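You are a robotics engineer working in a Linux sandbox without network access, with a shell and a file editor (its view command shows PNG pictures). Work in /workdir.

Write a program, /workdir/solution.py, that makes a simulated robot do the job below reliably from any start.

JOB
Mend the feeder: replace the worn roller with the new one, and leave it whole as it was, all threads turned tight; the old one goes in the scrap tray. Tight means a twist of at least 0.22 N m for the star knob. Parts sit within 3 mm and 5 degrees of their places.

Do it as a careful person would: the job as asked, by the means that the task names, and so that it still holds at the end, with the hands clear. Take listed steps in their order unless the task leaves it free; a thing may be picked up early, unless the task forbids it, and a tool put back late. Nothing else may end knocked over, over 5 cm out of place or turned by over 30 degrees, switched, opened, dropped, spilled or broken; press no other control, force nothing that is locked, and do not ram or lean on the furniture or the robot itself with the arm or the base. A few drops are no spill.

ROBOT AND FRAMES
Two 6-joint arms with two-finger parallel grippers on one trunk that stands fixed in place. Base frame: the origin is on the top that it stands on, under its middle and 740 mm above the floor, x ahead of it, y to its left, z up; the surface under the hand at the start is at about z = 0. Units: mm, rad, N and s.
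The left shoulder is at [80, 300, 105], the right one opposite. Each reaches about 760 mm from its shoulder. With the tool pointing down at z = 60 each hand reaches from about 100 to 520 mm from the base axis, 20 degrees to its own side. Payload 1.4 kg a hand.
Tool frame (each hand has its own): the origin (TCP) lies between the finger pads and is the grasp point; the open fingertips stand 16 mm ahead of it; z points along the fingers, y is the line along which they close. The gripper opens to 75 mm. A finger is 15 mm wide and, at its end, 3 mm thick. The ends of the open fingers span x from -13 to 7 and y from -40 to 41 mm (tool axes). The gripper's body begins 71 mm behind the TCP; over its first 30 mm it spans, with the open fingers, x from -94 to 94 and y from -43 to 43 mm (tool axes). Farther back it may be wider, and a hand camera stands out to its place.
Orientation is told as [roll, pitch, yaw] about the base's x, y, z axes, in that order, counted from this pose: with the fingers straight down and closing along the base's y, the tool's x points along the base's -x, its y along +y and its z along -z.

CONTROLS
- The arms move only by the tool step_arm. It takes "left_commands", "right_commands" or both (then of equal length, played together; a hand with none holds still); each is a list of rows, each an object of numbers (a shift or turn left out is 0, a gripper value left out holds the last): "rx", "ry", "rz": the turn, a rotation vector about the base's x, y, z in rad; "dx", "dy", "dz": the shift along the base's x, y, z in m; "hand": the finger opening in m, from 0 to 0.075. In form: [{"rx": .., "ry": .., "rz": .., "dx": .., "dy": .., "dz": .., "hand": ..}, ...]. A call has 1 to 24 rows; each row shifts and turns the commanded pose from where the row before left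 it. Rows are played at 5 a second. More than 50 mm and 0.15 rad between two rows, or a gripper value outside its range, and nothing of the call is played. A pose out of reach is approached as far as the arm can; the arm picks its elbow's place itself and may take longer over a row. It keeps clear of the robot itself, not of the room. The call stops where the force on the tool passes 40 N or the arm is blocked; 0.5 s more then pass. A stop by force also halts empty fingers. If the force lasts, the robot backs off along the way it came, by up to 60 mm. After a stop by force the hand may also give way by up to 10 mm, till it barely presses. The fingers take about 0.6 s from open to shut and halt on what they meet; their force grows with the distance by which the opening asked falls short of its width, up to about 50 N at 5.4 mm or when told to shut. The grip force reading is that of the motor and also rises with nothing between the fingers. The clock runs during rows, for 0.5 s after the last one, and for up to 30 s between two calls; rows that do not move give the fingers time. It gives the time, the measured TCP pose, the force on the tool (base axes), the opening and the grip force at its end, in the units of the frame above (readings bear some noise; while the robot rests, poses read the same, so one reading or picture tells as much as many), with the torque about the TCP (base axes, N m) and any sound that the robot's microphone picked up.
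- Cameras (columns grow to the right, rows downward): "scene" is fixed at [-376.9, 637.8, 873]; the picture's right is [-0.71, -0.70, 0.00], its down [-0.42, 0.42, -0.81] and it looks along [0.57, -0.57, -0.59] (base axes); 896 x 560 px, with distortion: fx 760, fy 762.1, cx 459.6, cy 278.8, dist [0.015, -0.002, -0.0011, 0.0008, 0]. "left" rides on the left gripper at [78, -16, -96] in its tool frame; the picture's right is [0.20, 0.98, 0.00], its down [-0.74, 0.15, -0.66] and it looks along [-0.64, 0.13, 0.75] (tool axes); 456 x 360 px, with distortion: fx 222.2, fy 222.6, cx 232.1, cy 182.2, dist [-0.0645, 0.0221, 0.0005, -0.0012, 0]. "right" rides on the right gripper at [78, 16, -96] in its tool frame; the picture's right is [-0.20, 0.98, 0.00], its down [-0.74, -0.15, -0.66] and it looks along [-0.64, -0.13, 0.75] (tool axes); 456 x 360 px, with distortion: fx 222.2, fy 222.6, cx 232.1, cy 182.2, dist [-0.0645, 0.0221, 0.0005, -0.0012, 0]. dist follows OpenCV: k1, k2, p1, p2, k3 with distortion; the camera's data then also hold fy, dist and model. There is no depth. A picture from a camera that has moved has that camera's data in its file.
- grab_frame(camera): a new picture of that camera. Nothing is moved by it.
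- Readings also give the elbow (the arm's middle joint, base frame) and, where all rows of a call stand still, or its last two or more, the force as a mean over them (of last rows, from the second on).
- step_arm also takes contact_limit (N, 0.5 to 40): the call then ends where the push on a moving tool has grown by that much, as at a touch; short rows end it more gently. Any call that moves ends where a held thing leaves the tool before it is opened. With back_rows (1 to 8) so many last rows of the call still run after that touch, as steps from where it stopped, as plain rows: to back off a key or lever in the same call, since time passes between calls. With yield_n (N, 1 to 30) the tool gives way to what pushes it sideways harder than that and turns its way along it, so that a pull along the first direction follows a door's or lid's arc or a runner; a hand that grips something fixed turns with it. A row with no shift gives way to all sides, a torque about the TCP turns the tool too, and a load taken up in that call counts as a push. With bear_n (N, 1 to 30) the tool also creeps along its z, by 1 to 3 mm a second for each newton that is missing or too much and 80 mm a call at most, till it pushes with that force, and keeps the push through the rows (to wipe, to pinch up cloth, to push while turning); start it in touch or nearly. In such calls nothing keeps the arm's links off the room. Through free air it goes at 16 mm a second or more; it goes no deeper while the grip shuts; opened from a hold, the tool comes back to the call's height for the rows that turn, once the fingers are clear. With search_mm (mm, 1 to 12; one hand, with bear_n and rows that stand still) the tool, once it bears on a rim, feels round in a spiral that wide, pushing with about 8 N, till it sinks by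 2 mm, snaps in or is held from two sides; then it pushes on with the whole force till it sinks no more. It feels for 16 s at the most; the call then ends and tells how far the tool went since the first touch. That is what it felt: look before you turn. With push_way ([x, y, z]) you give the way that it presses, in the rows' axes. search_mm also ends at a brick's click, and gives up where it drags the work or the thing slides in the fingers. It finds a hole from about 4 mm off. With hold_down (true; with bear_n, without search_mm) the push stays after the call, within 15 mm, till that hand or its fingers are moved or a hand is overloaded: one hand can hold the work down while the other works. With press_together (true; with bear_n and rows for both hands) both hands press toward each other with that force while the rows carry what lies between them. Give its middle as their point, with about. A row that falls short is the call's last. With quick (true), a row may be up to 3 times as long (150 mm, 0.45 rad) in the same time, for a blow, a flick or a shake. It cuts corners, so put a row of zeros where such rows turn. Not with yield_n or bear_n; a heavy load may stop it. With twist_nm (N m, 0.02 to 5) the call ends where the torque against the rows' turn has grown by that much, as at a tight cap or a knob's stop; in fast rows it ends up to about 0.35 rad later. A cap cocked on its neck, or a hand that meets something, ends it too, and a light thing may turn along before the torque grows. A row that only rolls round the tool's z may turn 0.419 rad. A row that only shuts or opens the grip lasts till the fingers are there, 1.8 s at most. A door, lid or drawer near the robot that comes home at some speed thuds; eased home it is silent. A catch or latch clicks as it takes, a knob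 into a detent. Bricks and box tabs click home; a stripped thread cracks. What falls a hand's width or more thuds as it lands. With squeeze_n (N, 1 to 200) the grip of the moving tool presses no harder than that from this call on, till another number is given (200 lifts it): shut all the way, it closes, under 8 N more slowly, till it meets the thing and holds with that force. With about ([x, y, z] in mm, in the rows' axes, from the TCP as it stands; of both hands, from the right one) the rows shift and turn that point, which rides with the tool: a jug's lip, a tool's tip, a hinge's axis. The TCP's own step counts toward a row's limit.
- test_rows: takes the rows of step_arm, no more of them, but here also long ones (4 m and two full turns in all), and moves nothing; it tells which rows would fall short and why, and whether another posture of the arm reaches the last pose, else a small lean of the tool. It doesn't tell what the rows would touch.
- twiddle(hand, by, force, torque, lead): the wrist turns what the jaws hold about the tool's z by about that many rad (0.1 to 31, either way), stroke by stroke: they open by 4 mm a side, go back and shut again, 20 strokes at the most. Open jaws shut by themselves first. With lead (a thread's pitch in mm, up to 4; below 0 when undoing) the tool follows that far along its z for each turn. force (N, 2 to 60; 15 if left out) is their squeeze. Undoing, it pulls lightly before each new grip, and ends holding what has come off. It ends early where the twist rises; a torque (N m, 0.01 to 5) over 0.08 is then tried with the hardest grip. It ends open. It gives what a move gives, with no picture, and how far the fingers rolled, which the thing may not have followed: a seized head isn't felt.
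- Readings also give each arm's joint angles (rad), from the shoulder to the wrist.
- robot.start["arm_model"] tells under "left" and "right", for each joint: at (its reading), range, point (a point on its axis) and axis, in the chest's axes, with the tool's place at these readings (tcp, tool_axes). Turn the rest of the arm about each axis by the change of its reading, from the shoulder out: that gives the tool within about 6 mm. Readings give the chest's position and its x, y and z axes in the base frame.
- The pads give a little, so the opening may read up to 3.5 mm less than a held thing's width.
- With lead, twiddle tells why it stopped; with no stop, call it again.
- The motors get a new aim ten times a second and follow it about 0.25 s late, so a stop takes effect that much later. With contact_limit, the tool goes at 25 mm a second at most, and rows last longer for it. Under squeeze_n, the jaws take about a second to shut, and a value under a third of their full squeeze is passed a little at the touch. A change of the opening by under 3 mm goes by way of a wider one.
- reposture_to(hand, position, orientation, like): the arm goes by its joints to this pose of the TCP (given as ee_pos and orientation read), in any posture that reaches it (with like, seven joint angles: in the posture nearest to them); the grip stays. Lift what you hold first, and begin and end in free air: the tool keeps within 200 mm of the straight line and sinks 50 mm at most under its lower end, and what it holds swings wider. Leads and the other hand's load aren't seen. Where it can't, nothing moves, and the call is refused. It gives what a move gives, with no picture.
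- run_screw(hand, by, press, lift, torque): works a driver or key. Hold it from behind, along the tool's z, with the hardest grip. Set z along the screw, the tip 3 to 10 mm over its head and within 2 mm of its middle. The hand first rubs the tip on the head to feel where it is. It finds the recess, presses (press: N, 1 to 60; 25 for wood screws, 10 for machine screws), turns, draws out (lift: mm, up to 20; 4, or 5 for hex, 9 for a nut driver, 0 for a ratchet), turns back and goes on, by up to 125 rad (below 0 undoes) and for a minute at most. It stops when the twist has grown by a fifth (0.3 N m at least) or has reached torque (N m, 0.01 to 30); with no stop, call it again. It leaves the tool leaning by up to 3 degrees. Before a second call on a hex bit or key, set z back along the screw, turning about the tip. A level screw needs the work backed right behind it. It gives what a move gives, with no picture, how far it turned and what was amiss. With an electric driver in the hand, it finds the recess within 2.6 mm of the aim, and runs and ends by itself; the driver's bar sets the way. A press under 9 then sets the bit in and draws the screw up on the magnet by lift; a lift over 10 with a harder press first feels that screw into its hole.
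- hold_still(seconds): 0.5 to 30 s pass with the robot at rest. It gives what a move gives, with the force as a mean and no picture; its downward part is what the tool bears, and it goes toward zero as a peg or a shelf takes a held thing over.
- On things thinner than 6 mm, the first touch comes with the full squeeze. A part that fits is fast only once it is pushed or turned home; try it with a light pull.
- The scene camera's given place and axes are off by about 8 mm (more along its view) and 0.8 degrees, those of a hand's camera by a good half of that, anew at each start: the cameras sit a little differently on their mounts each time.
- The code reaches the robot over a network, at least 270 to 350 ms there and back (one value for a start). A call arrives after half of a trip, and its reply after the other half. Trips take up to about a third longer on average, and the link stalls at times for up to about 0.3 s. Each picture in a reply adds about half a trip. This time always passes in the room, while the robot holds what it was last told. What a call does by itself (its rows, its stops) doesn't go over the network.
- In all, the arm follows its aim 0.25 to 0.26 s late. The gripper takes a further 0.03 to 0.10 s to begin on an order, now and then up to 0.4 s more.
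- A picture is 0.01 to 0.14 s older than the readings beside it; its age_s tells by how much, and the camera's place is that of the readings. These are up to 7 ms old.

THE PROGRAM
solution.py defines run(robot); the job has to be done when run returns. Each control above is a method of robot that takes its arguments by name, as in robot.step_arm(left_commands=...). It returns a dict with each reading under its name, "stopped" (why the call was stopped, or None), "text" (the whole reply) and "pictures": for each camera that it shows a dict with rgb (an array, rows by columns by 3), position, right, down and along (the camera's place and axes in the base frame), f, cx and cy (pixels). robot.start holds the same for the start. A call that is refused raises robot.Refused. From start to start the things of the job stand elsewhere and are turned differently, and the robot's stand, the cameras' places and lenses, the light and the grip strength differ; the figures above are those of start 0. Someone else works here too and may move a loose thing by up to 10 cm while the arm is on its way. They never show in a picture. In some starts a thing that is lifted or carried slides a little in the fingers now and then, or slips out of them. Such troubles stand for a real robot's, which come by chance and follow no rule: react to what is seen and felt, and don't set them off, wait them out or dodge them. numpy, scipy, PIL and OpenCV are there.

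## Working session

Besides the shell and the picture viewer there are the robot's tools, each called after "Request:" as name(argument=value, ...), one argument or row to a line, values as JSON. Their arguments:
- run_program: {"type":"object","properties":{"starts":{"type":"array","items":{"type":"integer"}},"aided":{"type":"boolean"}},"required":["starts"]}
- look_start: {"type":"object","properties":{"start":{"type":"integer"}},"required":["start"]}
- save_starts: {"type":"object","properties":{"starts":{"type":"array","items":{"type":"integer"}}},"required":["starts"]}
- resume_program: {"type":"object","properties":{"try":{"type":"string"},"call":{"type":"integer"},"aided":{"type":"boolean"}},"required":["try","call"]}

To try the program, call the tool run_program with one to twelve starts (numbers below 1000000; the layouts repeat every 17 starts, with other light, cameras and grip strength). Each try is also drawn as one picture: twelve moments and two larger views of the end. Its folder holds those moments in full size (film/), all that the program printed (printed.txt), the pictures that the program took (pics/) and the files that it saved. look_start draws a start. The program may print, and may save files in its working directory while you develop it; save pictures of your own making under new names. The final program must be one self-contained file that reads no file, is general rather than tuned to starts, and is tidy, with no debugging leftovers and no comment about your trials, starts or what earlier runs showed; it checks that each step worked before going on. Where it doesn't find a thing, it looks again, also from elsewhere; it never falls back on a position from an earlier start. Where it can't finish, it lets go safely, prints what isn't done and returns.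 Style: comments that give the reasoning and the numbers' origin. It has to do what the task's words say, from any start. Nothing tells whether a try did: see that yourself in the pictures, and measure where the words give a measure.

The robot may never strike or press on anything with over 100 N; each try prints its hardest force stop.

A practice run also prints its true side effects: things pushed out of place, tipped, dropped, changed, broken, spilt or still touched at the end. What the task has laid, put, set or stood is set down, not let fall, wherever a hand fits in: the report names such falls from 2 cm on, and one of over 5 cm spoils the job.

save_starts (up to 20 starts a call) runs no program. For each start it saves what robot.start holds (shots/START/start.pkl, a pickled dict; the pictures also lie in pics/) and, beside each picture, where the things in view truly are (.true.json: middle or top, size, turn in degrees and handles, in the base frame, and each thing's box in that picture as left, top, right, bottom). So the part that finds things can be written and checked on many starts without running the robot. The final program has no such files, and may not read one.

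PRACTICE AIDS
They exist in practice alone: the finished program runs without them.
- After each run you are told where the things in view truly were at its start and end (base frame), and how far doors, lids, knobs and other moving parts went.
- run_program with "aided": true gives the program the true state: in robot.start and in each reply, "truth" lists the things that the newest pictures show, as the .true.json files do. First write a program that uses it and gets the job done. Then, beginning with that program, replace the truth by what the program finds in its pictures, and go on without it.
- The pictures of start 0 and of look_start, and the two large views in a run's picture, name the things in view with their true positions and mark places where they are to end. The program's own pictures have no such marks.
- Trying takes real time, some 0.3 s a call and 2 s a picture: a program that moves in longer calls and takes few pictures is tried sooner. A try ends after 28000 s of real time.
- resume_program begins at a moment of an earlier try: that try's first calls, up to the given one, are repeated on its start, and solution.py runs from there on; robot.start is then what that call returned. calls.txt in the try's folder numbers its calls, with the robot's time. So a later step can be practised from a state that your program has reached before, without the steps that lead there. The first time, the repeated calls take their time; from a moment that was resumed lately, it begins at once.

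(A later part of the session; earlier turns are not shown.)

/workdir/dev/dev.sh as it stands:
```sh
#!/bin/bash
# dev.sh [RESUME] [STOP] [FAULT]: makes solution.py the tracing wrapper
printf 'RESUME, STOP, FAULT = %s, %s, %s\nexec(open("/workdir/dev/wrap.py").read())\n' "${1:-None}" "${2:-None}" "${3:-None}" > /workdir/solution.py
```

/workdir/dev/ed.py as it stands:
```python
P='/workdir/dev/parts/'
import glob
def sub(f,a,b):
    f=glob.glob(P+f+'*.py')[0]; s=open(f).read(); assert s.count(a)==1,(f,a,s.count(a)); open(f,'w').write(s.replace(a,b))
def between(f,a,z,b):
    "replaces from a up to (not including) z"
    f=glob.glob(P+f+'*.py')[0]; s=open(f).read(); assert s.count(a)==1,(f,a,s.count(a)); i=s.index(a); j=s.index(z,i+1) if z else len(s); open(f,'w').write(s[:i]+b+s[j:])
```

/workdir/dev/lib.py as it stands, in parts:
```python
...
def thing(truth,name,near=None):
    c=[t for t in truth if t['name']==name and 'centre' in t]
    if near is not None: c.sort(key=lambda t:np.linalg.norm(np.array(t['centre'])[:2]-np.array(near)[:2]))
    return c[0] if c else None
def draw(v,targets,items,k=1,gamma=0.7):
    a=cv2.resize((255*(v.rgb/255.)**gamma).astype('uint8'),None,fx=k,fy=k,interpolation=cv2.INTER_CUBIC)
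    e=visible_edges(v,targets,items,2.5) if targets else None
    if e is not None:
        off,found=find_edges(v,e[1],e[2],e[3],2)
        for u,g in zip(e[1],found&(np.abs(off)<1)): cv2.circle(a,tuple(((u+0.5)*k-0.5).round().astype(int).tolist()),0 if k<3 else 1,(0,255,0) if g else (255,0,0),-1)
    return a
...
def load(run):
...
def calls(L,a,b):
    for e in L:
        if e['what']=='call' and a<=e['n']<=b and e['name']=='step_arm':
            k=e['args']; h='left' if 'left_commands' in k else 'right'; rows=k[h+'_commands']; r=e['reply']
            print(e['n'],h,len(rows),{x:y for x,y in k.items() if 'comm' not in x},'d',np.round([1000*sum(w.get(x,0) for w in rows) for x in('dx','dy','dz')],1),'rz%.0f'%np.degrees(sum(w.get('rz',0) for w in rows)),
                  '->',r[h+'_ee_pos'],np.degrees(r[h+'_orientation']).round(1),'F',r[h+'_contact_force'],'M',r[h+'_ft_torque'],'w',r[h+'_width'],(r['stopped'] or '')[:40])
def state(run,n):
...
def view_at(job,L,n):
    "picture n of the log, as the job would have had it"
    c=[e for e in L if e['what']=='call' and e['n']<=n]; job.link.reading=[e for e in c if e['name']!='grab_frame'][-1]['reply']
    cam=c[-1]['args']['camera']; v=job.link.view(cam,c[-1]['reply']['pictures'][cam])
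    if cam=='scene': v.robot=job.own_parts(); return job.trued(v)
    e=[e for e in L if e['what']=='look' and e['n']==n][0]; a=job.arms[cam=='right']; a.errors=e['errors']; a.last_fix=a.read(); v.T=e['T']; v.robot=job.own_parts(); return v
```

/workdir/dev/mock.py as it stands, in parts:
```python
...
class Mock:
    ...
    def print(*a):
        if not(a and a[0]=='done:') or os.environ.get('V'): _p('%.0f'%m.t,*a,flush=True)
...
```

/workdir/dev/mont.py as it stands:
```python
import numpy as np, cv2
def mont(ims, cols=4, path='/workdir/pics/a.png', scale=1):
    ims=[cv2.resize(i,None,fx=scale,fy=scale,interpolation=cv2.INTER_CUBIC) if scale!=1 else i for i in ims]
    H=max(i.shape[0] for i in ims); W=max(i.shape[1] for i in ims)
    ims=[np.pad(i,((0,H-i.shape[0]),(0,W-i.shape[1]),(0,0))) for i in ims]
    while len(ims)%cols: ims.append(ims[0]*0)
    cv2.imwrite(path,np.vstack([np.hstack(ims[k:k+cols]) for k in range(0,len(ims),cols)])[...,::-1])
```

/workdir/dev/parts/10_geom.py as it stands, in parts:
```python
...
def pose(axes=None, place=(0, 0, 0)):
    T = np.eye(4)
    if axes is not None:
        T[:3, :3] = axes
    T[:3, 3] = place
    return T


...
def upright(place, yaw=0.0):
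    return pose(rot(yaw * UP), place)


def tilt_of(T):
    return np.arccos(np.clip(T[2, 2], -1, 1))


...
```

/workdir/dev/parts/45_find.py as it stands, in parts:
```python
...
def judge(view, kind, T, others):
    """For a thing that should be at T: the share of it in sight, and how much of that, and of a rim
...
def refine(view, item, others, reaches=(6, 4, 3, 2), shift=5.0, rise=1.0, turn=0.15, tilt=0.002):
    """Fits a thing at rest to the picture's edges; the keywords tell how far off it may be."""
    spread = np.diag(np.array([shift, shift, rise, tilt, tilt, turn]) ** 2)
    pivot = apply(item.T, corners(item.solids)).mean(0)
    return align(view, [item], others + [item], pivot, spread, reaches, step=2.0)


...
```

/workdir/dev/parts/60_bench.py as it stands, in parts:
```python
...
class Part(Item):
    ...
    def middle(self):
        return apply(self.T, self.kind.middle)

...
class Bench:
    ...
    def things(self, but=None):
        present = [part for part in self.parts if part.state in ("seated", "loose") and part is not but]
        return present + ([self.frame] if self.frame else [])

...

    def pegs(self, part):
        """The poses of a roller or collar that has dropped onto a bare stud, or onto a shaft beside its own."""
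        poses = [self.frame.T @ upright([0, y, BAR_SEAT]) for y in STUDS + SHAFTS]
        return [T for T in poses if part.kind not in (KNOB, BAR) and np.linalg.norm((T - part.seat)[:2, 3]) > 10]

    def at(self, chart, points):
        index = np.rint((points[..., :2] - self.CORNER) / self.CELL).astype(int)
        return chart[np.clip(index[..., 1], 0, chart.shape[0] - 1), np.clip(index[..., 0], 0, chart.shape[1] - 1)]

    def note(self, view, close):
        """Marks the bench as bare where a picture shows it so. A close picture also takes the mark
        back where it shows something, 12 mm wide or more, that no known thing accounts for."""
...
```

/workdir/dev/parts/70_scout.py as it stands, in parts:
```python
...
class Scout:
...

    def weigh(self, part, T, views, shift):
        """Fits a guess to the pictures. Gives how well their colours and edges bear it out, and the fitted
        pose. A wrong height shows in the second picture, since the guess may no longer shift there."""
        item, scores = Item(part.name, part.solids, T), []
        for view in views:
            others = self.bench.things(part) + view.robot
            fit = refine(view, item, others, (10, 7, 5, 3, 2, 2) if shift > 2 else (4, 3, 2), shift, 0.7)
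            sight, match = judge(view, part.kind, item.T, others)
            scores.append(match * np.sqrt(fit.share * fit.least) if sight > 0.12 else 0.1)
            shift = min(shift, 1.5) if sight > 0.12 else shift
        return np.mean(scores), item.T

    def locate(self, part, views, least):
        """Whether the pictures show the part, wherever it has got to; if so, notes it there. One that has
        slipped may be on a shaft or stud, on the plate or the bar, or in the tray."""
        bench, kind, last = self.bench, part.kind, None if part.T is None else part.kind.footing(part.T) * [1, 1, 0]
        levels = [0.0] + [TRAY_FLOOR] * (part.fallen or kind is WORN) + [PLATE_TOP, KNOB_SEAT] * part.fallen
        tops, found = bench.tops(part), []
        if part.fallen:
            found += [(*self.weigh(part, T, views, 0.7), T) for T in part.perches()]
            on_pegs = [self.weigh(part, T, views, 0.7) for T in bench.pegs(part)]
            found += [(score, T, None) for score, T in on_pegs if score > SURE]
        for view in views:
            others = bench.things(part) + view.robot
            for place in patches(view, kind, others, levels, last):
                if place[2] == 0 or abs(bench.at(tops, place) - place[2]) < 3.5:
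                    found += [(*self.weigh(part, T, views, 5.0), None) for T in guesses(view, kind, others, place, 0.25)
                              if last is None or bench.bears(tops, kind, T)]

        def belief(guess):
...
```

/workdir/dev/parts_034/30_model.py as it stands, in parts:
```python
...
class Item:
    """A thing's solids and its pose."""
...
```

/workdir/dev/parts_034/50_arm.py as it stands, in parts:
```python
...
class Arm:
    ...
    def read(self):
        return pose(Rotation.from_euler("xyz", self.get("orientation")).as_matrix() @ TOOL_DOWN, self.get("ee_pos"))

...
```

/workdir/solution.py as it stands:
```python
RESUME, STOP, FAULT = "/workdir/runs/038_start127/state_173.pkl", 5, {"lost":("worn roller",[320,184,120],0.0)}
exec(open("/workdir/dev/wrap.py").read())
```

```bash
cd /workdir; grep -v "      look" runs/039_start127/trace.txt | (head -30; echo ...; tail -22); cat > /tmp/t3.py <<'E'
exec(open('/workdir/dev/lib.py').read())
L=load('039_start127'); job=state('038_start127',173)
w=job.worn; w.state='lost'; w.fallen=True; w.T=upright([320,184,120])
ims=[]
for n in [e['n'] for e in L if e['what']=='look'][:8]:
    v=view_at(job,L,n); out=[]
    for T in job.bench.pegs(w):
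        sc,T2=job.weigh(w,T,[v],0.7); it=Item('w',w.solids,T); o=job.bench.things(w)+v.robot
        fit=refine(v,it,o,(4,3,2),0.7,0.7); out.append((round(float(sc),2),np.round(judge(v,WORN,T2,o),2),round(fit.share,2),round(fit.least,2)))
    print(n,out[0],[x[0] for x in out])
    it=Item('w',w.solids,job.bench.pegs(w)[0]); ims.append(draw(v,[it],job.bench.things(w)+v.robot+[it],1))
print(thing([e for e in L if e['what']=='look' and thing(e['truth'],'worn roller')][0]['truth'],'worn roller'))
mont(ims,4)
E
python3 /tmp/t3.py
```

```text
464 #0   FAULTS {}
464 #0   STATE 4 call 0
468 #2    locate scrap tray _ 0.10 -> True  
476 #6    locate scrap tray _ 0.28 -> True  
476 #6    inspect scrap tray -> True  1.6s
476 #6    search scrap tray -> None  2.4s
481 #8    locate worn roller _ 0.10 -> False  
481 #9    locate worn roller _ 0.10 -> True  
492 #13    locate worn roller _ 0.28 -> False  2.0s
492 #13    inspect worn roller -> False  2.8s
497 #15    locate worn roller _ 0.10 -> False  
502 #17    locate worn roller _ 0.10 -> False  1.6s
508 #19    locate worn roller _ 0.10 -> True  
517 #23    locate worn roller _ 0.28 -> False  1.8s
517 #23    inspect worn roller -> False  2.7s
523 #25    locate worn roller _ 0.10 -> False  
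523 #26    locate worn roller _ 0.10 -> False  
530 #28    locate worn roller _ 0.10 -> False  
535 #30    locate worn roller _ 0.10 -> False  
540 #32    locate worn roller _ 0.10 -> True  
552 #36    locate worn roller _ 0.28 -> False  2.8s
552 #36    inspect worn roller -> False  3.5s
560 #38    locate worn roller _ 0.10 -> False  
560 #39    locate worn roller _ 0.10 -> True  
573 #43    locate worn roller _ 0.28 -> False  1.9s
573 #43    inspect worn roller -> False  3.2s
580 #45    locate worn roller _ 0.10 -> False  
585 #47    locate worn roller _ 0.10 -> False  
594 #50    locate worn roller _ 0.10 -> False  
604 #53    locate worn roller _ 0.10 -> False  
...
1649 #413    inspect worn roller -> False  2.8s
1649 #414    locate worn roller _ 0.10 -> True  1.7s
1662 #418    locate worn roller _ 0.28 -> False  2.1s
1662 #418    inspect worn roller -> False  3.1s
1669 #420    locate worn roller _ 0.10 -> False  
1672 #422    locate worn roller _ 0.10 -> False  1.9s
1679 #424    locate worn roller _ 0.10 -> True  
1689 #428    locate worn roller _ 0.28 -> False  1.8s
1689 #428    inspect worn roller -> False  2.4s
1696 #430    locate worn roller _ 0.10 -> True  
1706 #434    locate worn roller _ 0.28 -> True  2.6s
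1706 #434    inspect worn roller -> True  3.6s
1706 #434    search worn roller -> None  34.9s
1706 #434    plan worn roller _ _ None -> (left,<[0.0, 0.0, 37.0] y-30 t0>)  
1712 #436    track left worn roller -> True  
1720 #442    take left worn roller <[0.0, 0.0, 37.0] y-30 t0> -> None  
1724 #443    carry left _ -> (_,<[221.5, 17.2, 3.5] y-30 t0>)  
1724 #444    track left scrap tray -> True  
1733 #450    track left worn roller -> True  
1733 #450    put left <[220.6, 22.2, 3.5] y-30 t0> -> None  
1733 #450 done: put the worn roller in the scrap tray
1741 #452 END real 2208 cpu 270
2 (0.1, array([0.1 , 0.09]), np.float64(0.05), np.float64(0.0)) [0.1, 0.1, 0.1, 0.1]
4 (0.01, array([0.92, 0.24]), np.float64(0.05), np.float64(0.04)) [0.01, 0.1, 0.0, 0.1]
6 (0.1, array([0., 0.]), 0.0, 0.0) [0.1, 0.1, 0.1, 0.1]
8 (0.05, array([1.  , 0.47]), np.float64(0.15), np.float64(0.09)) [0.05, 0.1, 0.0, 0.0]
11 (0.01, array([0.74, 0.38]), np.float64(0.05), np.float64(0.03)) [0.01, 0.1, 0.01, 0.1]
13 (0.1, array([0.07, 0.42]), np.float64(0.02), np.float64(0.0)) [0.1, 0.1, 0.1, 0.1]
15 (0.02, array([1.  , 0.34]), np.float64(0.08), np.float64(0.05)) [0.02, 0.1, 0.0, 0.1]
17 (0.1, array([0.05, 0.07]), np.float64(0.17), np.float64(0.09)) [0.1, 0.1, 0.0, 0.0]
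{'name': 'worn roller', 'centre': [330.0, 185.0, 119.0], 'size': [48.0, 48.0, 42.0], 'yaw': -119.0, 'tilt': 33, 'foot_top_z': [83.0, 155.0]}
```

View /workdir/pics/a.png

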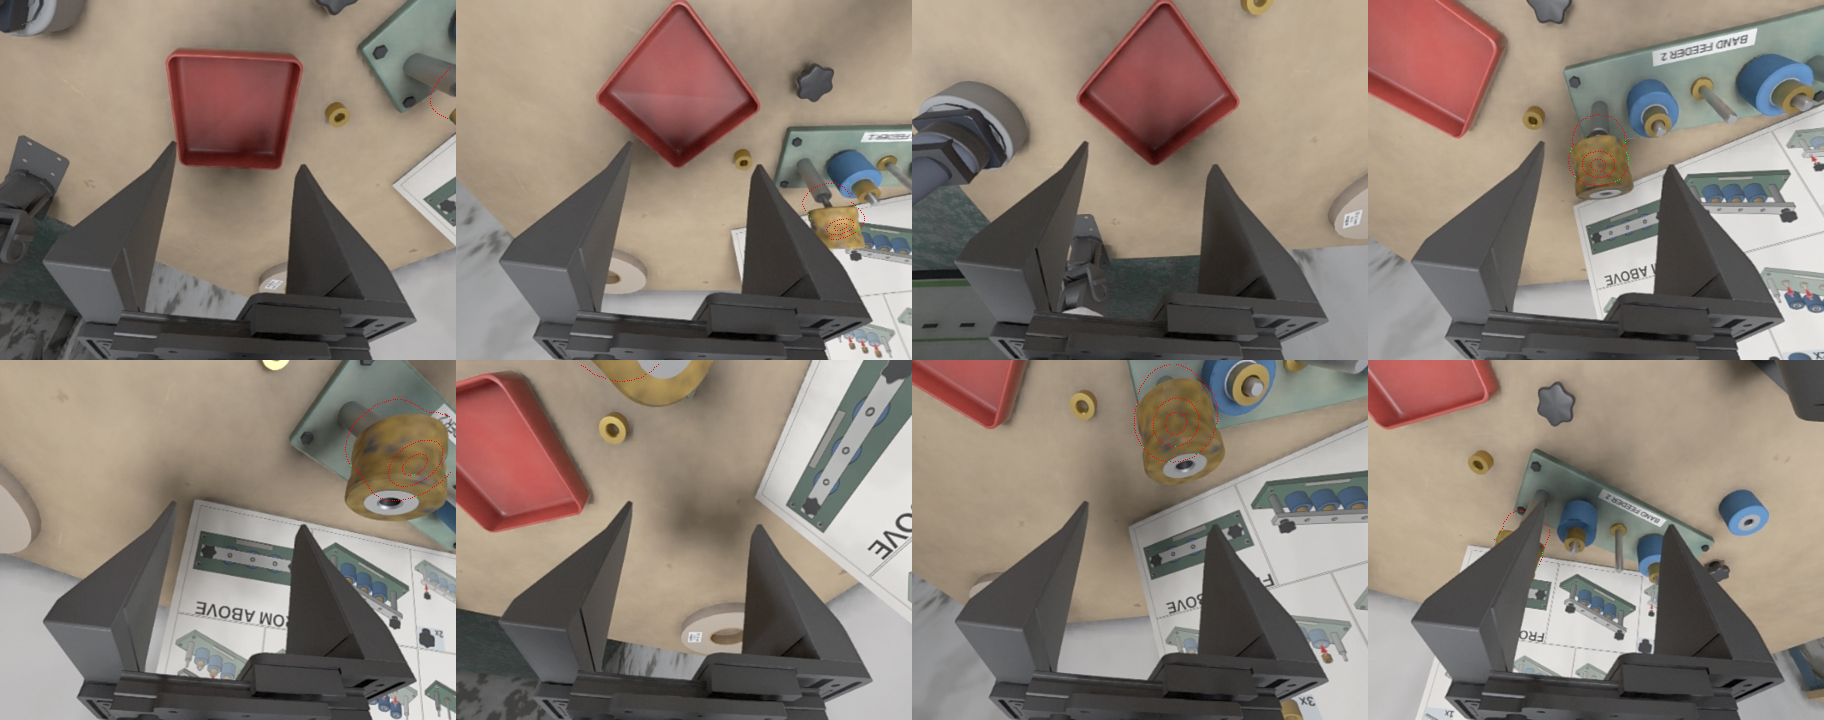

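```bash
cd /workdir/dev; cat > /tmp/e.py <<'E'
exec(open('/workdir/dev/ed.py').read())
between('60','    def pegs(self, part):','    def at(self, chart, points):','''    def pegs(self, part):
        """The poses of a roller or collar that has dropped onto a shaft or stud near by: cocked on its tip,
        or as far down as it goes on one that is not its own."""
        for y, top in [(y, SHAFT_TOP) for y in SHAFTS] + [(y, STUD_TOP) for y in STUDS]:
            T = self.frame.T @ upright([0, y, BAR_SEAT])
            if part.kind not in (KNOB, BAR) and np.linalg.norm((T - part.T)[:2, 3]) < 50:
                yield from [T] * int(np.linalg.norm((T - part.seat)[:2, 3]) > 10)
                for way in np.arange(8) * np.pi / 4:
                    yield T @ pose(rot(rot(way * UP) @ [0.45, 0, 0]), (top - 5 - BAR_SEAT) * UP)

''')
sub('70','''    def weigh(self, part, T, views, shift):''','''    def weigh(self, part, T, views, shift, rise=0.7, tilt=0.002):''')
sub('70','''else (4, 3, 2), shift, 0.7)''','''else (4, 3, 2), shift, rise, tilt=tilt)''')
sub('70','''            on_pegs = [self.weigh(part, T, views, 0.7) for T in bench.pegs(part)]
''','''            on_pegs = [self.weigh(part, T, views, 2.5, 2.5, 0.3 * tilt_of(T) + 0.002) for T in bench.pegs(part)]
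''')
E
python3 /tmp/e.py; cat > /tmp/t3.py <<'E'
exec(open('/workdir/dev/lib.py').read())
L=load('039_start127'); job=state('038_start127',173)
w=job.worn; w.state='lost'; w.fallen=True
ims=[]
for ns in ([4],[8],[11],[15],[11,13],[8,15],[4,11]):
    w.T=upright([320,184,120]); w.state='lost'; t=time.time()
    vs=[view_at(job,L,n) for n in ns]
    r=[job.weigh(w,T,vs,2.5,2.5,0.3*tilt_of(T)+.002) for T in job.bench.pegs(w)]
    ok=job.locate(w,vs,SURE)
    print(ns,np.round([x[0] for x in r],2),ok,w.state,w.middle(),np.degrees(tilt_of(w.T)),w.T[:3,2],time.time()-t)
    ims.append(draw(vs[0],[w],job.bench.things()+vs[0].robot+[w],1))
mont(ims,4)
E
python3 /tmp/t3.py
```

```text
[4] [0.03 0.06 0.22 0.27 0.27 0.05 0.04 0.03 0.05] False lost [320.   184.   141.25] 0.0 [0. 0. 1.] 3.5159997940063477
[8] [0.06 0.07 0.49 0.47 0.48 0.05 0.06 0.03 0.06] True loose [329.85 184.75 118.57] 34.53317368012992 [0.57 0.02 0.82] 2.5808887481689453
[11] [0.01 0.05 0.74 0.73 0.7  0.08 0.12 0.15 0.06] True loose [328.79 184.   118.33] 33.86468375357097 [0.56 0.03 0.83] 1.9141607284545898
[15] [0.04 0.06 0.4  0.8  0.17 0.06 0.05 0.03 0.04] True loose [329.6  185.32 118.39] 33.75524242298133 [0.56 0.02 0.83] 2.387068748474121
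[11, 13] [0.06 0.03 0.85 0.83 0.82 0.09 0.11 0.13 0.03] True loose [329.8  184.59 118.86] 33.718716124832525 [0.55 0.02 0.83] 3.438683271408081
[8, 15] [0.05 0.08 0.65 0.64 0.64 0.07 0.07 0.03 0.04] True loose [329.63 185.33 118.32] 33.73707555791219 [0.56 0.02 0.83] 4.165239572525024
[4, 11] [0.04 0.04 0.48 0.5  0.51 0.07 0.06 0.07 0.04] True loose [328.8  184.06 118.26] 33.88921223617125 [0.56 0.03 0.83] 4.151642799377441
```

Request:
resume_program(
  try="038_start127",
  call=187,
  aided=true,
)

```text
start 127: the program ran to its end; ended at 556 s after 53 calls; force stops 0; side effects: none; picture: runs/040_start127/film.png
truly, at the start (base frame, mm): rubber roller middle [320.0, 360.0, 43.0], turned -90.0 degrees; brass collar middle [320.0, 360.0, 73.0], turned -90.0 degrees; new roller middle [211.0, 426.0, 21.0], turned 131.0 degrees; brass collar middle [320.0, 300.0, 73.0], turned -90.0 degrees; rubber roller middle [320.0, 240.0, 43.0], turned -90.0 degrees; brass collar middle [320.0, 240.0, 73.0], turned -90.0 degrees; bridge bar middle [320.0, 300.0, 90.0], turned -90.0 degrees; star knob middle [320.0, 415.0, 110.0], turned -90.0 degrees; star knob middle [320.0, 185.0, 110.0], turned -90.0 degrees; worn roller middle [320.0, 300.0, 43.0], turned -90.0 degrees; scrap tray top [223.0, 20.0, 4.0], turned -50.0 degrees; leaflet middle [516.0, 328.0, 133.0], turned -73.0 degrees; edge band roll middle [650.0, -200.0, 11.0], turned -65.0 degrees; scrap tray middle [223.0, 20.0, 18.0], turned -50.0 degrees
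truly, at the end (base frame, mm): rubber roller middle [320.0, 360.0, 43.0], turned -90.0 degrees; brass collar middle [320.0, 360.0, 73.0], turned -90.0 degrees; new roller middle [211.0, 426.0, 21.0], turned 132.0 degrees; brass collar middle [317.0, 102.0, 9.0], turned -120.0 degrees; rubber roller middle [320.0, 240.0, 43.0], turned -90.0 degrees; brass collar middle [320.0, 240.0, 73.0], turned -90.0 degrees; bridge bar middle [43.0, 567.0, 7.0], turned -91.0 degrees; star knob middle [317.0, 497.0, 13.0], turned -16.0 degrees; worn roller middle [220.0, 25.0, 25.0], turned -160.0 degrees; scrap tray top [223.0, 20.0, 4.0], turned -50.0 degrees; leaflet middle [516.0, 328.0, 133.0], turned -73.0 degrees
548 #51 done: put the worn roller in the scrap tray
556 #53 END real 181 cpu 14
```

```bash
cd /workdir; grep -v "      look" runs/040_start127/trace.txt | head -50; bash dev/dev.sh '"/workdir/runs/038_start120/state_156.pkl"' 5 '{"lost":("worn roller",[333,-29,120],0.0)}'
```

```text
464 #0   FAULTS {}
464 #0   STATE 4 call 0
468 #2    locate scrap tray _ 0.10 -> True  
476 #6    locate scrap tray _ 0.28 -> True  
476 #6    inspect scrap tray -> True  
476 #6    search scrap tray -> None  2.0s
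480 #8    locate worn roller _ 0.10 -> True  2.1s
491 #12    locate worn roller _ 0.28 -> True  3.2s
491 #12    inspect worn roller -> True  4.2s
491 #12    search worn roller -> None  6.6s
491 #12    plan_awkward worn roller -> (left,<[-5.7, -0.1, 27.8] y1 t35>)  
498 #14    track left worn roller -> True  
508 #21    take left worn roller <[-5.7, -0.1, 27.8] y1 t35> -> None  
513 #26    carry left _ -> (_,<[150.0, 120.0, 0.0] y-30 t0>)  
522 #33    track left worn roller -> True  
522 #33    put left <[150.0, 120.0, 0.0] y-30 t0> -> None  
522 #34    plan worn roller _ _ None -> (left,<[0.0, 0.0, 37.0] y-30 t0>)  
527 #36    track left worn roller -> True  
536 #43    take left worn roller <[0.0, 0.0, 37.0] y-30 t0> -> None  
540 #44    carry left _ -> (_,<[221.0, 22.2, 7.0] y-30 t0>)  
540 #45    track left scrap tray -> True  
548 #51    track left worn roller -> True  
548 #51    put left <[220.9, 23.5, 7.0] y-30 t0> -> None  
548 #51 done: put the worn roller in the scrap tray
556 #53 END real 181 cpu 14
```

Request:
resume_program(
  try="038_start120",
  call=171,
  aided=true,
)

```text
start 120: the program ran to its end; ended at 514 s after 33 calls; force stops 0; side effects: none; picture: runs/041_start120/film.png
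truly, at the start (base frame, mm): rubber roller middle [370.0, 110.0, 43.0], turned -90.0 degrees; brass collar middle [370.0, 110.0, 73.0], turned -90.0 degrees; new roller middle [203.0, 98.0, 21.0], turned 67.0 degrees; brass collar middle [370.0, 50.0, 73.0], turned -90.0 degrees; rubber roller middle [370.0, -10.0, 43.0], turned -90.0 degrees; brass collar middle [370.0, -10.0, 73.0], turned -90.0 degrees; bridge bar middle [370.0, 50.0, 90.0], turned -90.0 degrees; star knob middle [370.0, 165.0, 110.0], turned -90.0 degrees; star knob middle [370.0, -65.0, 110.0], turned -90.0 degrees; worn roller middle [370.0, 50.0, 43.0], turned -90.0 degrees; scrap tray top [246.0, -147.0, 4.0], turned -125.0 degrees; scrap tray middle [246.0, -147.0, 18.0], turned -125.0 degrees; leaflet middle [617.0, 115.0, 133.0], turned -94.0 degrees; edge band roll middle [700.0, -450.0, 11.0], turned -65.0 degrees
truly, at the end (base frame, mm): 
509 #32 done: put the worn roller in the scrap tray
514 #33 END real 131 cpu 11
```

```bash
cd /workdir; grep -v "      look" runs/041_start120/trace.txt | head -50; cat > /tmp/t4.py <<'E'
exec(open('/workdir/dev/lib.py').read())
L=load('041_start120')
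for e in L:
    if e['what']=='look' and e['truth']:
        print(e['n'],[(t['name'],t['centre']) for t in e['truth'] if t['name'] in('worn roller','scrap tray') and 'centre' in t],[(p[0],p[3][:3,3]) for p in e['parts'] if p[0] in('worn roller','scrap tray')])
E
python3 /tmp/t4.py
```

```text
442 #0   FAULTS {}
442 #0   STATE 4 call 0
448 #2    locate scrap tray _ 0.10 -> True  
467 #8    locate scrap tray _ 0.28 -> True  
467 #8    inspect scrap tray -> True  
467 #8    search scrap tray -> None  2.1s
472 #10    locate worn roller _ 0.10 -> True  2.1s
482 #14    locate worn roller _ 0.28 -> True  1.9s
482 #14    inspect worn roller -> True  2.5s
482 #14    search worn roller -> None  5.0s
482 #15    plan worn roller _ _ None -> (right,<[0.0, 0.0, 37.0] y45 t0>)  
487 #17    track right worn roller -> True  
496 #23    take right worn roller <[0.0, 0.0, 37.0] y45 t0> -> None  
500 #25    carry right _ -> (_,<[216.2, -188.8, 3.1] y-15 t0>)  
500 #26    track right scrap tray -> True  
509 #32    track right worn roller -> True  
509 #32    put right <[215.5, -188.1, 3.1] y-15 t0> -> None  
509 #32 done: put the worn roller in the scrap tray
514 #33 END real 131 cpu 11
```

View /workdir/runs/041_start120/film.png

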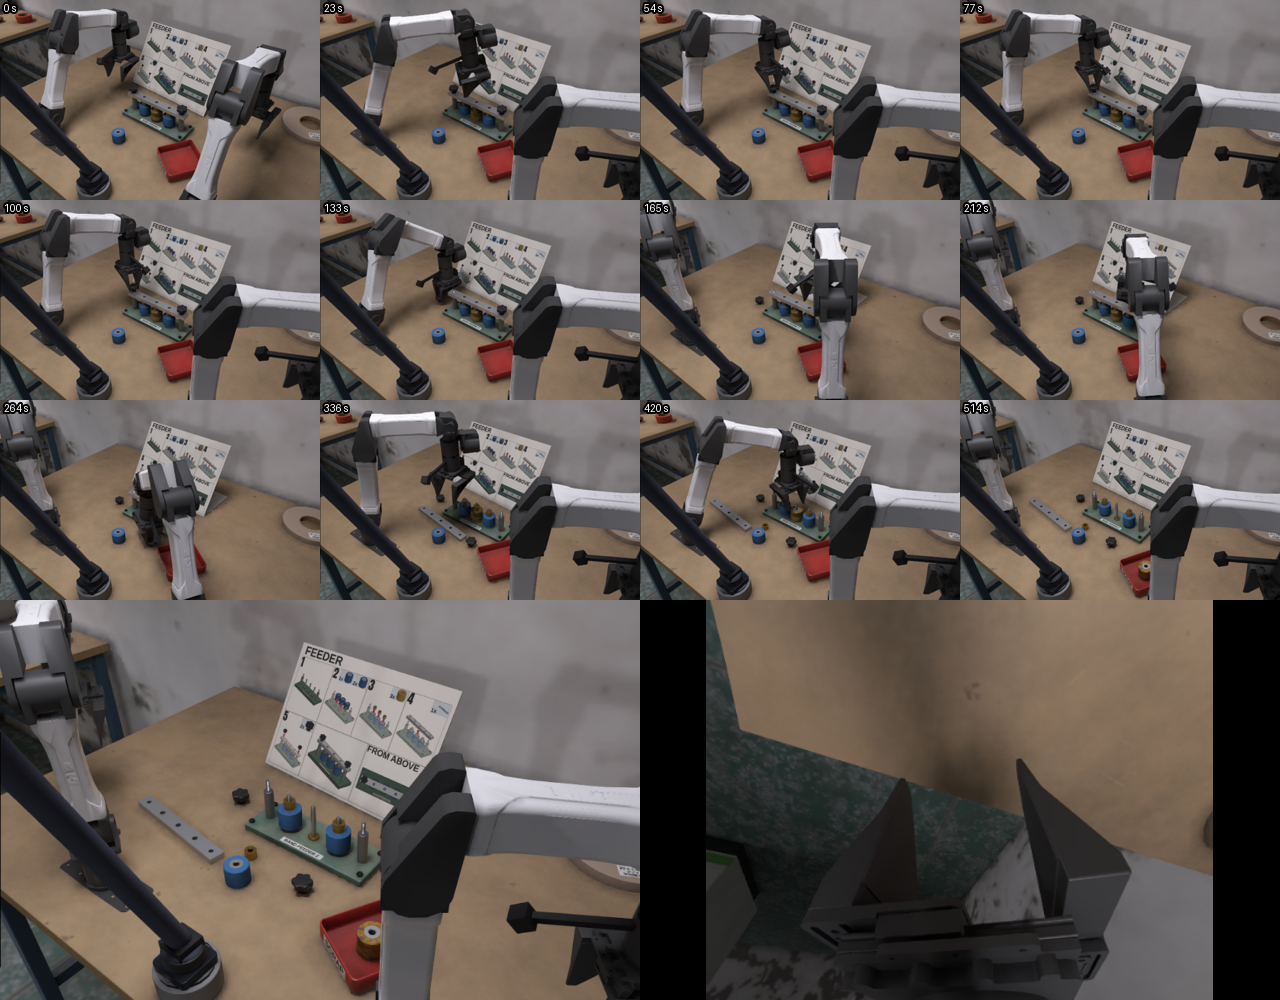

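```bash
cd /workdir; cp -r dev/parts dev/parts_041; cat > /tmp/t5.py <<'E'
exec(open('/workdir/dev/lib.py').read())
for run in sys.argv[1:]:
    L=load(run); last=None; print(run)
    for e in L:
        tr=e['start'].get('truth') if e['what']=='start' else e.get('truth') if e['what']=='look' else None
        t=tr and thing(tr,'leaflet')
        if t:
            k=(tuple(t['centre']),t['yaw'])
            if k!=last: print('  ',e['n'],e['t'],t,'last seen',seen if last else '')
            last=k; seen=(e['n'],e['t'])
    del L
E
python3 /tmp/t5.py 032_start105 038_start122 038_start127 038_start123 038_start126
```

```text
032_start105
   0 0.0 {'name': 'leaflet', 'centre': [456.0, 237.0, 133.0], 'size': [420.0, 193.0, 265.0], 'yaw': -95.0, 'tilt': 0, 'foot_top_z': [0.0, 265.0]} last seen 
   221 482.5 {'name': 'leaflet', 'centre': [442.0, 216.0, 133.0], 'size': [420.0, 193.0, 265.0], 'yaw': -92.0, 'tilt': 0, 'foot_top_z': [0.0, 265.0]} last seen (219, 478.1)
038_start122
   0 0.0 {'name': 'leaflet', 'centre': [456.0, 237.0, 133.0], 'size': [420.0, 193.0, 265.0], 'yaw': -95.0, 'tilt': 0, 'foot_top_z': [0.0, 265.0]} last seen 
   144 390.0 {'name': 'leaflet', 'centre': [511.0, 219.0, 133.0], 'size': [420.0, 193.0, 265.0], 'yaw': -101.0, 'tilt': 0, 'foot_top_z': [0.0, 265.0]} last seen (141, 379.6)
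   305 658.0 {'name': 'leaflet', 'centre': [524.0, 224.0, 133.0], 'size': [420.0, 193.0, 265.0], 'yaw': -98.0, 'tilt': 0, 'foot_top_z': [0.0, 265.0]} last seen (297, 645.6)
   416 956.4 {'name': 'leaflet', 'centre': [538.0, 212.0, 133.0], 'size': [420.0, 193.0, 265.0], 'yaw': -96.0, 'tilt': 0, 'foot_top_z': [0.0, 265.0]} last seen (413, 946.5)
038_start127
   0 0.0 {'name': 'leaflet', 'centre': [516.0, 328.0, 133.0], 'size': [420.0, 193.0, 265.0], 'yaw': -73.0, 'tilt': 0, 'foot_top_z': [0.0, 265.0]} last seen 
   564 1516.8 {'name': 'leaflet', 'centre': [517.0, 329.0, 133.0], 'size': [420.0, 193.0, 265.0], 'yaw': -73.0, 'tilt': 0, 'foot_top_z': [0.0, 265.0]} last seen (558, 1501.0)
038_start123
   0 0.0 {'name': 'leaflet', 'centre': [539.0, 230.0, 133.0], 'size': [420.0, 193.0, 265.0], 'yaw': -104.0, 'tilt': 0, 'foot_top_z': [0.0, 265.0]} last seen 
   93 271.4 {'name': 'leaflet', 'centre': [545.0, 228.0, 133.0], 'size': [420.0, 193.0, 265.0], 'yaw': -105.0, 'tilt': 0, 'foot_top_z': [0.0, 265.0]} last seen (85, 260.3)
   125 354.7 {'name': 'leaflet', 'centre': [553.0, 225.0, 133.0], 'size': [420.0, 193.0, 265.0], 'yaw': -106.0, 'tilt': 0, 'foot_top_z': [0.0, 265.0]} last seen (118, 346.1)
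   289 633.3 {'name': 'leaflet', 'centre': [554.0, 224.0, 133.0], 'size': [420.0, 193.0, 265.0], 'yaw': -106.0, 'tilt': 0, 'foot_top_z': [0.0, 265.0]} last seen (281, 621.0)
038_start126
   0 0.0 {'name': 'leaflet', 'centre': [558.0, 46.0, 133.0], 'size': [420.0, 193.0, 265.0], 'yaw': -93.0, 'tilt': 0, 'foot_top_z': [0.0, 265.0]} last seen 
```

```bash
cd /workdir; cat > /tmp/t6.py <<'E'
exec(open('/workdir/dev/lib.py').read())
for run,rs in (('038_start122',[(139,144),(296,305),(412,416)]),('032_start105',[(218,221)]),('038_start123',[(117,125),(281,289)])):
    L=load(run); tr=open(f'/workdir/runs/{run}/trace.txt').read().split('\n')
    for a,b in rs:
        print('==',run,a,b); calls(L,a,b)
        for l in tr:
            if l and a-3<=int(l.split()[1][1:])<=b+6 and '      look' not in l: print('   ',l)
    del L
E
python3 /tmp/t6.py
```

```text
== 038_start122 139 144
139 left 1 {} d [0. 0. 0.] rz0 -> [202.0, 458.3, 20.9] [ -1.  -21.3  88.9] F [-1.7, -0.8, 1.6] M [0.04, -0.03, -0.01] w 31.7 
140 left 2 {'contact_limit': 30} d [ 4.2  4.3 25.6] rz-0 -> [198.6, 455.0, 36.1] [  0.  -20.4  88.6] F [-0.3, -1.2, -6.9] M [0.14, -0.05, -0.02] w 31.7 
142 left 24 {} d [ 187.  -301.6   90.9] rz-40 -> [383.0, 164.1, 129.3] [  0.7 -20.5  48.8] F [-0.8, 0.9, -2.0] M [0.14, -0.07, 0.14] w 31.7 
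143 left 11 {} d [-105.6 -229.4  -55.3] rz-20 -> [284.2, -68.7, 70.9] [ -1.6 -20.4  29.1] F [-3.1, 6.6, -4.3] M [-0.02, -0.01, -0.04] w 31.7 
    380 #141    take left bar <[15.5, 0.0, 21.2] y-0 t20> -> None  1.7s
    390 #143    carry left _ -> (_,<[270.0, -75.0, 0.0] y28 t0>)  
    399 #150    track left bar -> True  
    399 #150    put left <[270.0, -75.0, 0.0] y28 t0> -> None  
    399 #150    plan bar _ _ None -> (left,<[0.0, 0.0, 19.0] y-0 t0>)  
== 038_start122 296 305
296 left 2 {'contact_limit': 30} d [ 2.  -2.  23.4] rz0 -> [267.4, -77.5, 34.1] [-1.2  0.6 28.2] F [-1.1, 1.4, -4.4] M [-0.06, 0.0, 0.01] w 31.9 
298 left 7 {} d [38.3 74.1 56.4] rz10 -> [311.2, -4.4, 92.0] [-0.8  0.2 38.7] F [4.4, -4.2, -2.0] M [0.0, 0.02, -0.04] w 31.9 
299 left 1 {} d [0 0 0] rz0 -> [311.1, -3.7, 96.0] [-1.4  0.1 38.8] F [2.7, -2.7, -0.3] M [0.02, 0.01, 0.0] w 45.7 
300 left 2 {} d [0 0 0] rz0 -> [311.1, -3.7, 96.1] [-1.4  0.1 38.8] F [1.9, -2.4, -0.4] M [0.01, -0.02, 0.01] w 45.7 
301 left 1 {} d [0 0 0] rz0 -> [310.9, -3.7, 98.8] [-1.8  0.1 38.7] F [1.2, -1.0, -0.7] M [0.02, -0.03, 0.02] w 0.0 
302 left 1 {} d [0. 0. 0.] rz-0 -> [310.9, -3.7, 98.8] [-1.8  0.1 38.7] F [1.1, -1.6, -0.8] M [0.03, -0.02, -0.01] w 0.0 
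303 left 1 {} d [0. 0. 0.] rz0 -> [310.0, -3.5, 99.5] [-1.7  0.3 38.8] F [-0.8, 0.8, -2.2] M [0.01, -0.01, -0.03] w 48.2 
304 left 6 {} d [-25.4  33.5  78.3] rz-19 -> [285.4, 27.0, 179.7] [-5.  -0.7 19.6] F [3.6, -4.5, 3.1] M [0.03, 0.03, 0.03] w 75.1 
    646 #297    take left bar <[0.0, 0.0, 19.0] y-0 t0> -> None  1.8s
    650 #299 INJECTED drop of bar at [311.2, -4.4, 92.0]
    653 #301 the bar slipped out of the fingers
    668 #310    locate bar _ 0.28 -> True  5.5s
== 038_start122 412 416
412 left 2 {'contact_limit': 30} d [ 0.9  1.  23.6] rz0 -> [242.7, 518.2, 48.4] [  1.1 -44.1 -15.2] F [-0.3, -0.4, -2.5] M [0.04, -0.07, 0.01] w 36.4 
414 left 24 {} d [ 154.9 -414.4   31.2] rz23 -> [397.5, 108.7, 87.0] [-1.1  3.2  8.6] F [-0.6, 0.2, 0.9] M [0.04, 0.0, -0.04] w 36.4 
415 left 6 {} d [ -82.9 -138.4   -0.6] rz6 -> [316.8, -31.0, 84.5] [-4.7 16.8 13.7] F [1.0, -0.3, 1.0] M [0.01, 0.01, -0.04] w 36.4 
    946 #413    take left left knob <[0.0, 3.3, 27.3] y90 t19> -> None  
    956 #415    carry left _ -> (_,<[315.0, -30.0, 0.0] y-75 t0>)  
    966 #422    track left left knob -> True  
    966 #422    put left <[315.0, -30.0, 0.0] y-75 t0> -> None  
    966 #422    plan left knob _ _ _ -> (left,<[0.0, 0.0, 24.0] y-0 t0>)  
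== 032_start105 218 221
218 left 24 {} d [85.6 12.1 37.2] rz124 -> [414.9, 500.6, 112.0] [-0.9 -1.5 74.9] F [-4.8, -3.4, -2.9] M [0.06, -0.06, -0.05] w 74.9 
220 left 14 {} d [ 0.5 -3.7  1.3] rz-92 -> [418.3, 503.4, 106.2] [  1.2  -1.2 -15.7] F [7.2, 4.0, 1.7] M [-0.12, 0.04, 0.12] w 74.5 
    466 #215    locate collar _ 0.28 -> True  
    466 #215    inspect collar -> True  
    466 #215    search collar -> None  
    466 #215    plan_awkward collar -> (left,<[0.0, 9.2, 18.1] y90 t45>)  
    471 #217    locate collar _ 0.10 -> True  
    482 #221    locate collar _ 0.28 -> True  
    482 #221    inspect collar -> True  1.6s
    482 #221    search collar _ -> None  1.9s
    482 #221    track collar _ -> False  2.0s
    482 #221 the collar was not where it had been
    482 #221    plan_awkward collar -> (left,<[0.0, 9.6, 12.0] y-90 t73>)  
    490 #223    track collar _ -> True  
== 038_start123 117 125
117 left 3 {'contact_limit': 20} d [-10.7   3.9 -56. ] rz1 -> [452.7, 342.7, 28.9] [  -0.7   -0.3 -104.6] F [-2.4, -1.9, 4.0] M [0.0, 0.03, 0.01] w 50.4 
119 left 1 {} d [ 2.4 -4.4 -8.9] rz-0 -> [451.2, 341.8, 23.0] [  -0.7   -0.4 -104.4] F [-0.7, -1.1, 6.3] M [-0.09, -0.05, -0.04] w 50.3 
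120 left 1 {} d [ 9.  -0.6  0.9] rz-1 -> [457.5, 341.5, 15.4] [  -0.3   -0.1 -104.6] F [-0.1, 0.4, 0.9] M [0.07, 0.06, 0.0] w 50.4 
121 left 1 {} d [-2.3 -0.2 11.2] rz0 -> [457.4, 340.4, 15.1] [  -0.1   -0.4 -104.6] F [0.1, 0.5, -0.1] M [0.01, 0.05, 0.05] w 50.5 
122 left 1 {} d [-2.4  2.9  5.2] rz0 -> [455.3, 341.4, 17.7] [  -0.4   -0.7 -104.4] F [2.9, -0.3, -1.4] M [0.05, -0.02, 0.01] w 50.5 
123 left 1 {} d [0. 0. 0.] rz0 -> [455.1, 341.7, 17.8] [  -0.4   -0.7 -104.4] F [3.7, 0.4, -0.1] M [0.19, -0.02, 0.03] w 31.6 
124 left 2 {'contact_limit': 30} d [-0.2  0.4 17.6] rz0 -> [452.3, 341.1, 26.3] [  -1.4   -1.4 -104.4] F [-0.2, -1.4, -4.5] M [0.11, -0.07, 0.0] w 31.6 
    335 #114    locate bar _ 0.28 -> True  2.5s
    335 #114    inspect bar -> True  3.6s
    335 #114    search bar -> None  30.4s
    335 #114    plan bar _ _ None -> None  
    335 #114    plan bar _ _ -> None  
    335 #114    plan_awkward bar -> (left,<[20.0, 0.0, 22.0] y180 t0>)  
    342 #116    track left bar -> True  
    355 #125    take left bar <[20.0, 0.0, 22.0] y180 t0> -> None  2.0s
    361 #126    carry left _ -> (_,<[270.0, -60.0, 0.0] y46 t0>)  
== 038_start123 281 289
282 left 7 {} d [38.6 70.9 39.2] rz9 -> [310.1, 11.9, 75.1] [ 1.   0.7 54.4] F [5.2, -5.7, -2.0] M [0.05, 0.02, -0.05] w 31.8 
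283 left 1 {} d [0 0 0] rz0 -> [309.7, 12.0, 76.4] [ 0.9  0.9 54.5] F [2.4, -2.2, -1.1] M [0.04, -0.04, 0.04] w 45.8 
284 left 2 {} d [0 0 0] rz0 -> [309.7, 11.9, 76.5] [ 0.9  0.9 54.5] F [1.7, -3.2, -1.2] M [0.07, -0.03, -0.01] w 45.8 
285 left 1 {} d [0 0 0] rz0 -> [310.2, 10.7, 81.9] [-0.1  1.  54.4] F [2.3, -1.8, -0.7] M [0.03, 0.0, 0.0] w 0.0 
286 left 1 {} d [-0.  0.  0.] rz-0 -> [310.2, 10.7, 81.9] [-0.1  1.  54.4] F [1.9, -1.1, -0.1] M [0.04, 0.01, 0.03] w 0.0 
287 left 1 {} d [0. 0. 0.] rz0 -> [310.1, 10.7, 82.7] [-0.2  1.3 54.4] F [-0.7, -0.9, -1.3] M [0.0, -0.02, -0.01] w 48.3 
288 left 7 {} d [-22.2  26.1  94.2] rz-36 -> [290.1, 35.2, 177.6] [-4.3  0.2 18.5] F [5.5, -4.7, 3.2] M [0.09, -0.05, 0.1] w 75.0 
    621 #281    take left bar <[0.0, 0.0, 19.0] y-0 t0> -> None  1.8s
    626 #283 INJECTED drop of bar at [310.1, 11.9, 75.1]
    628 #285 the bar slipped out of the fingers
    643 #294    locate bar _ 0.28 -> True  4.8s
```

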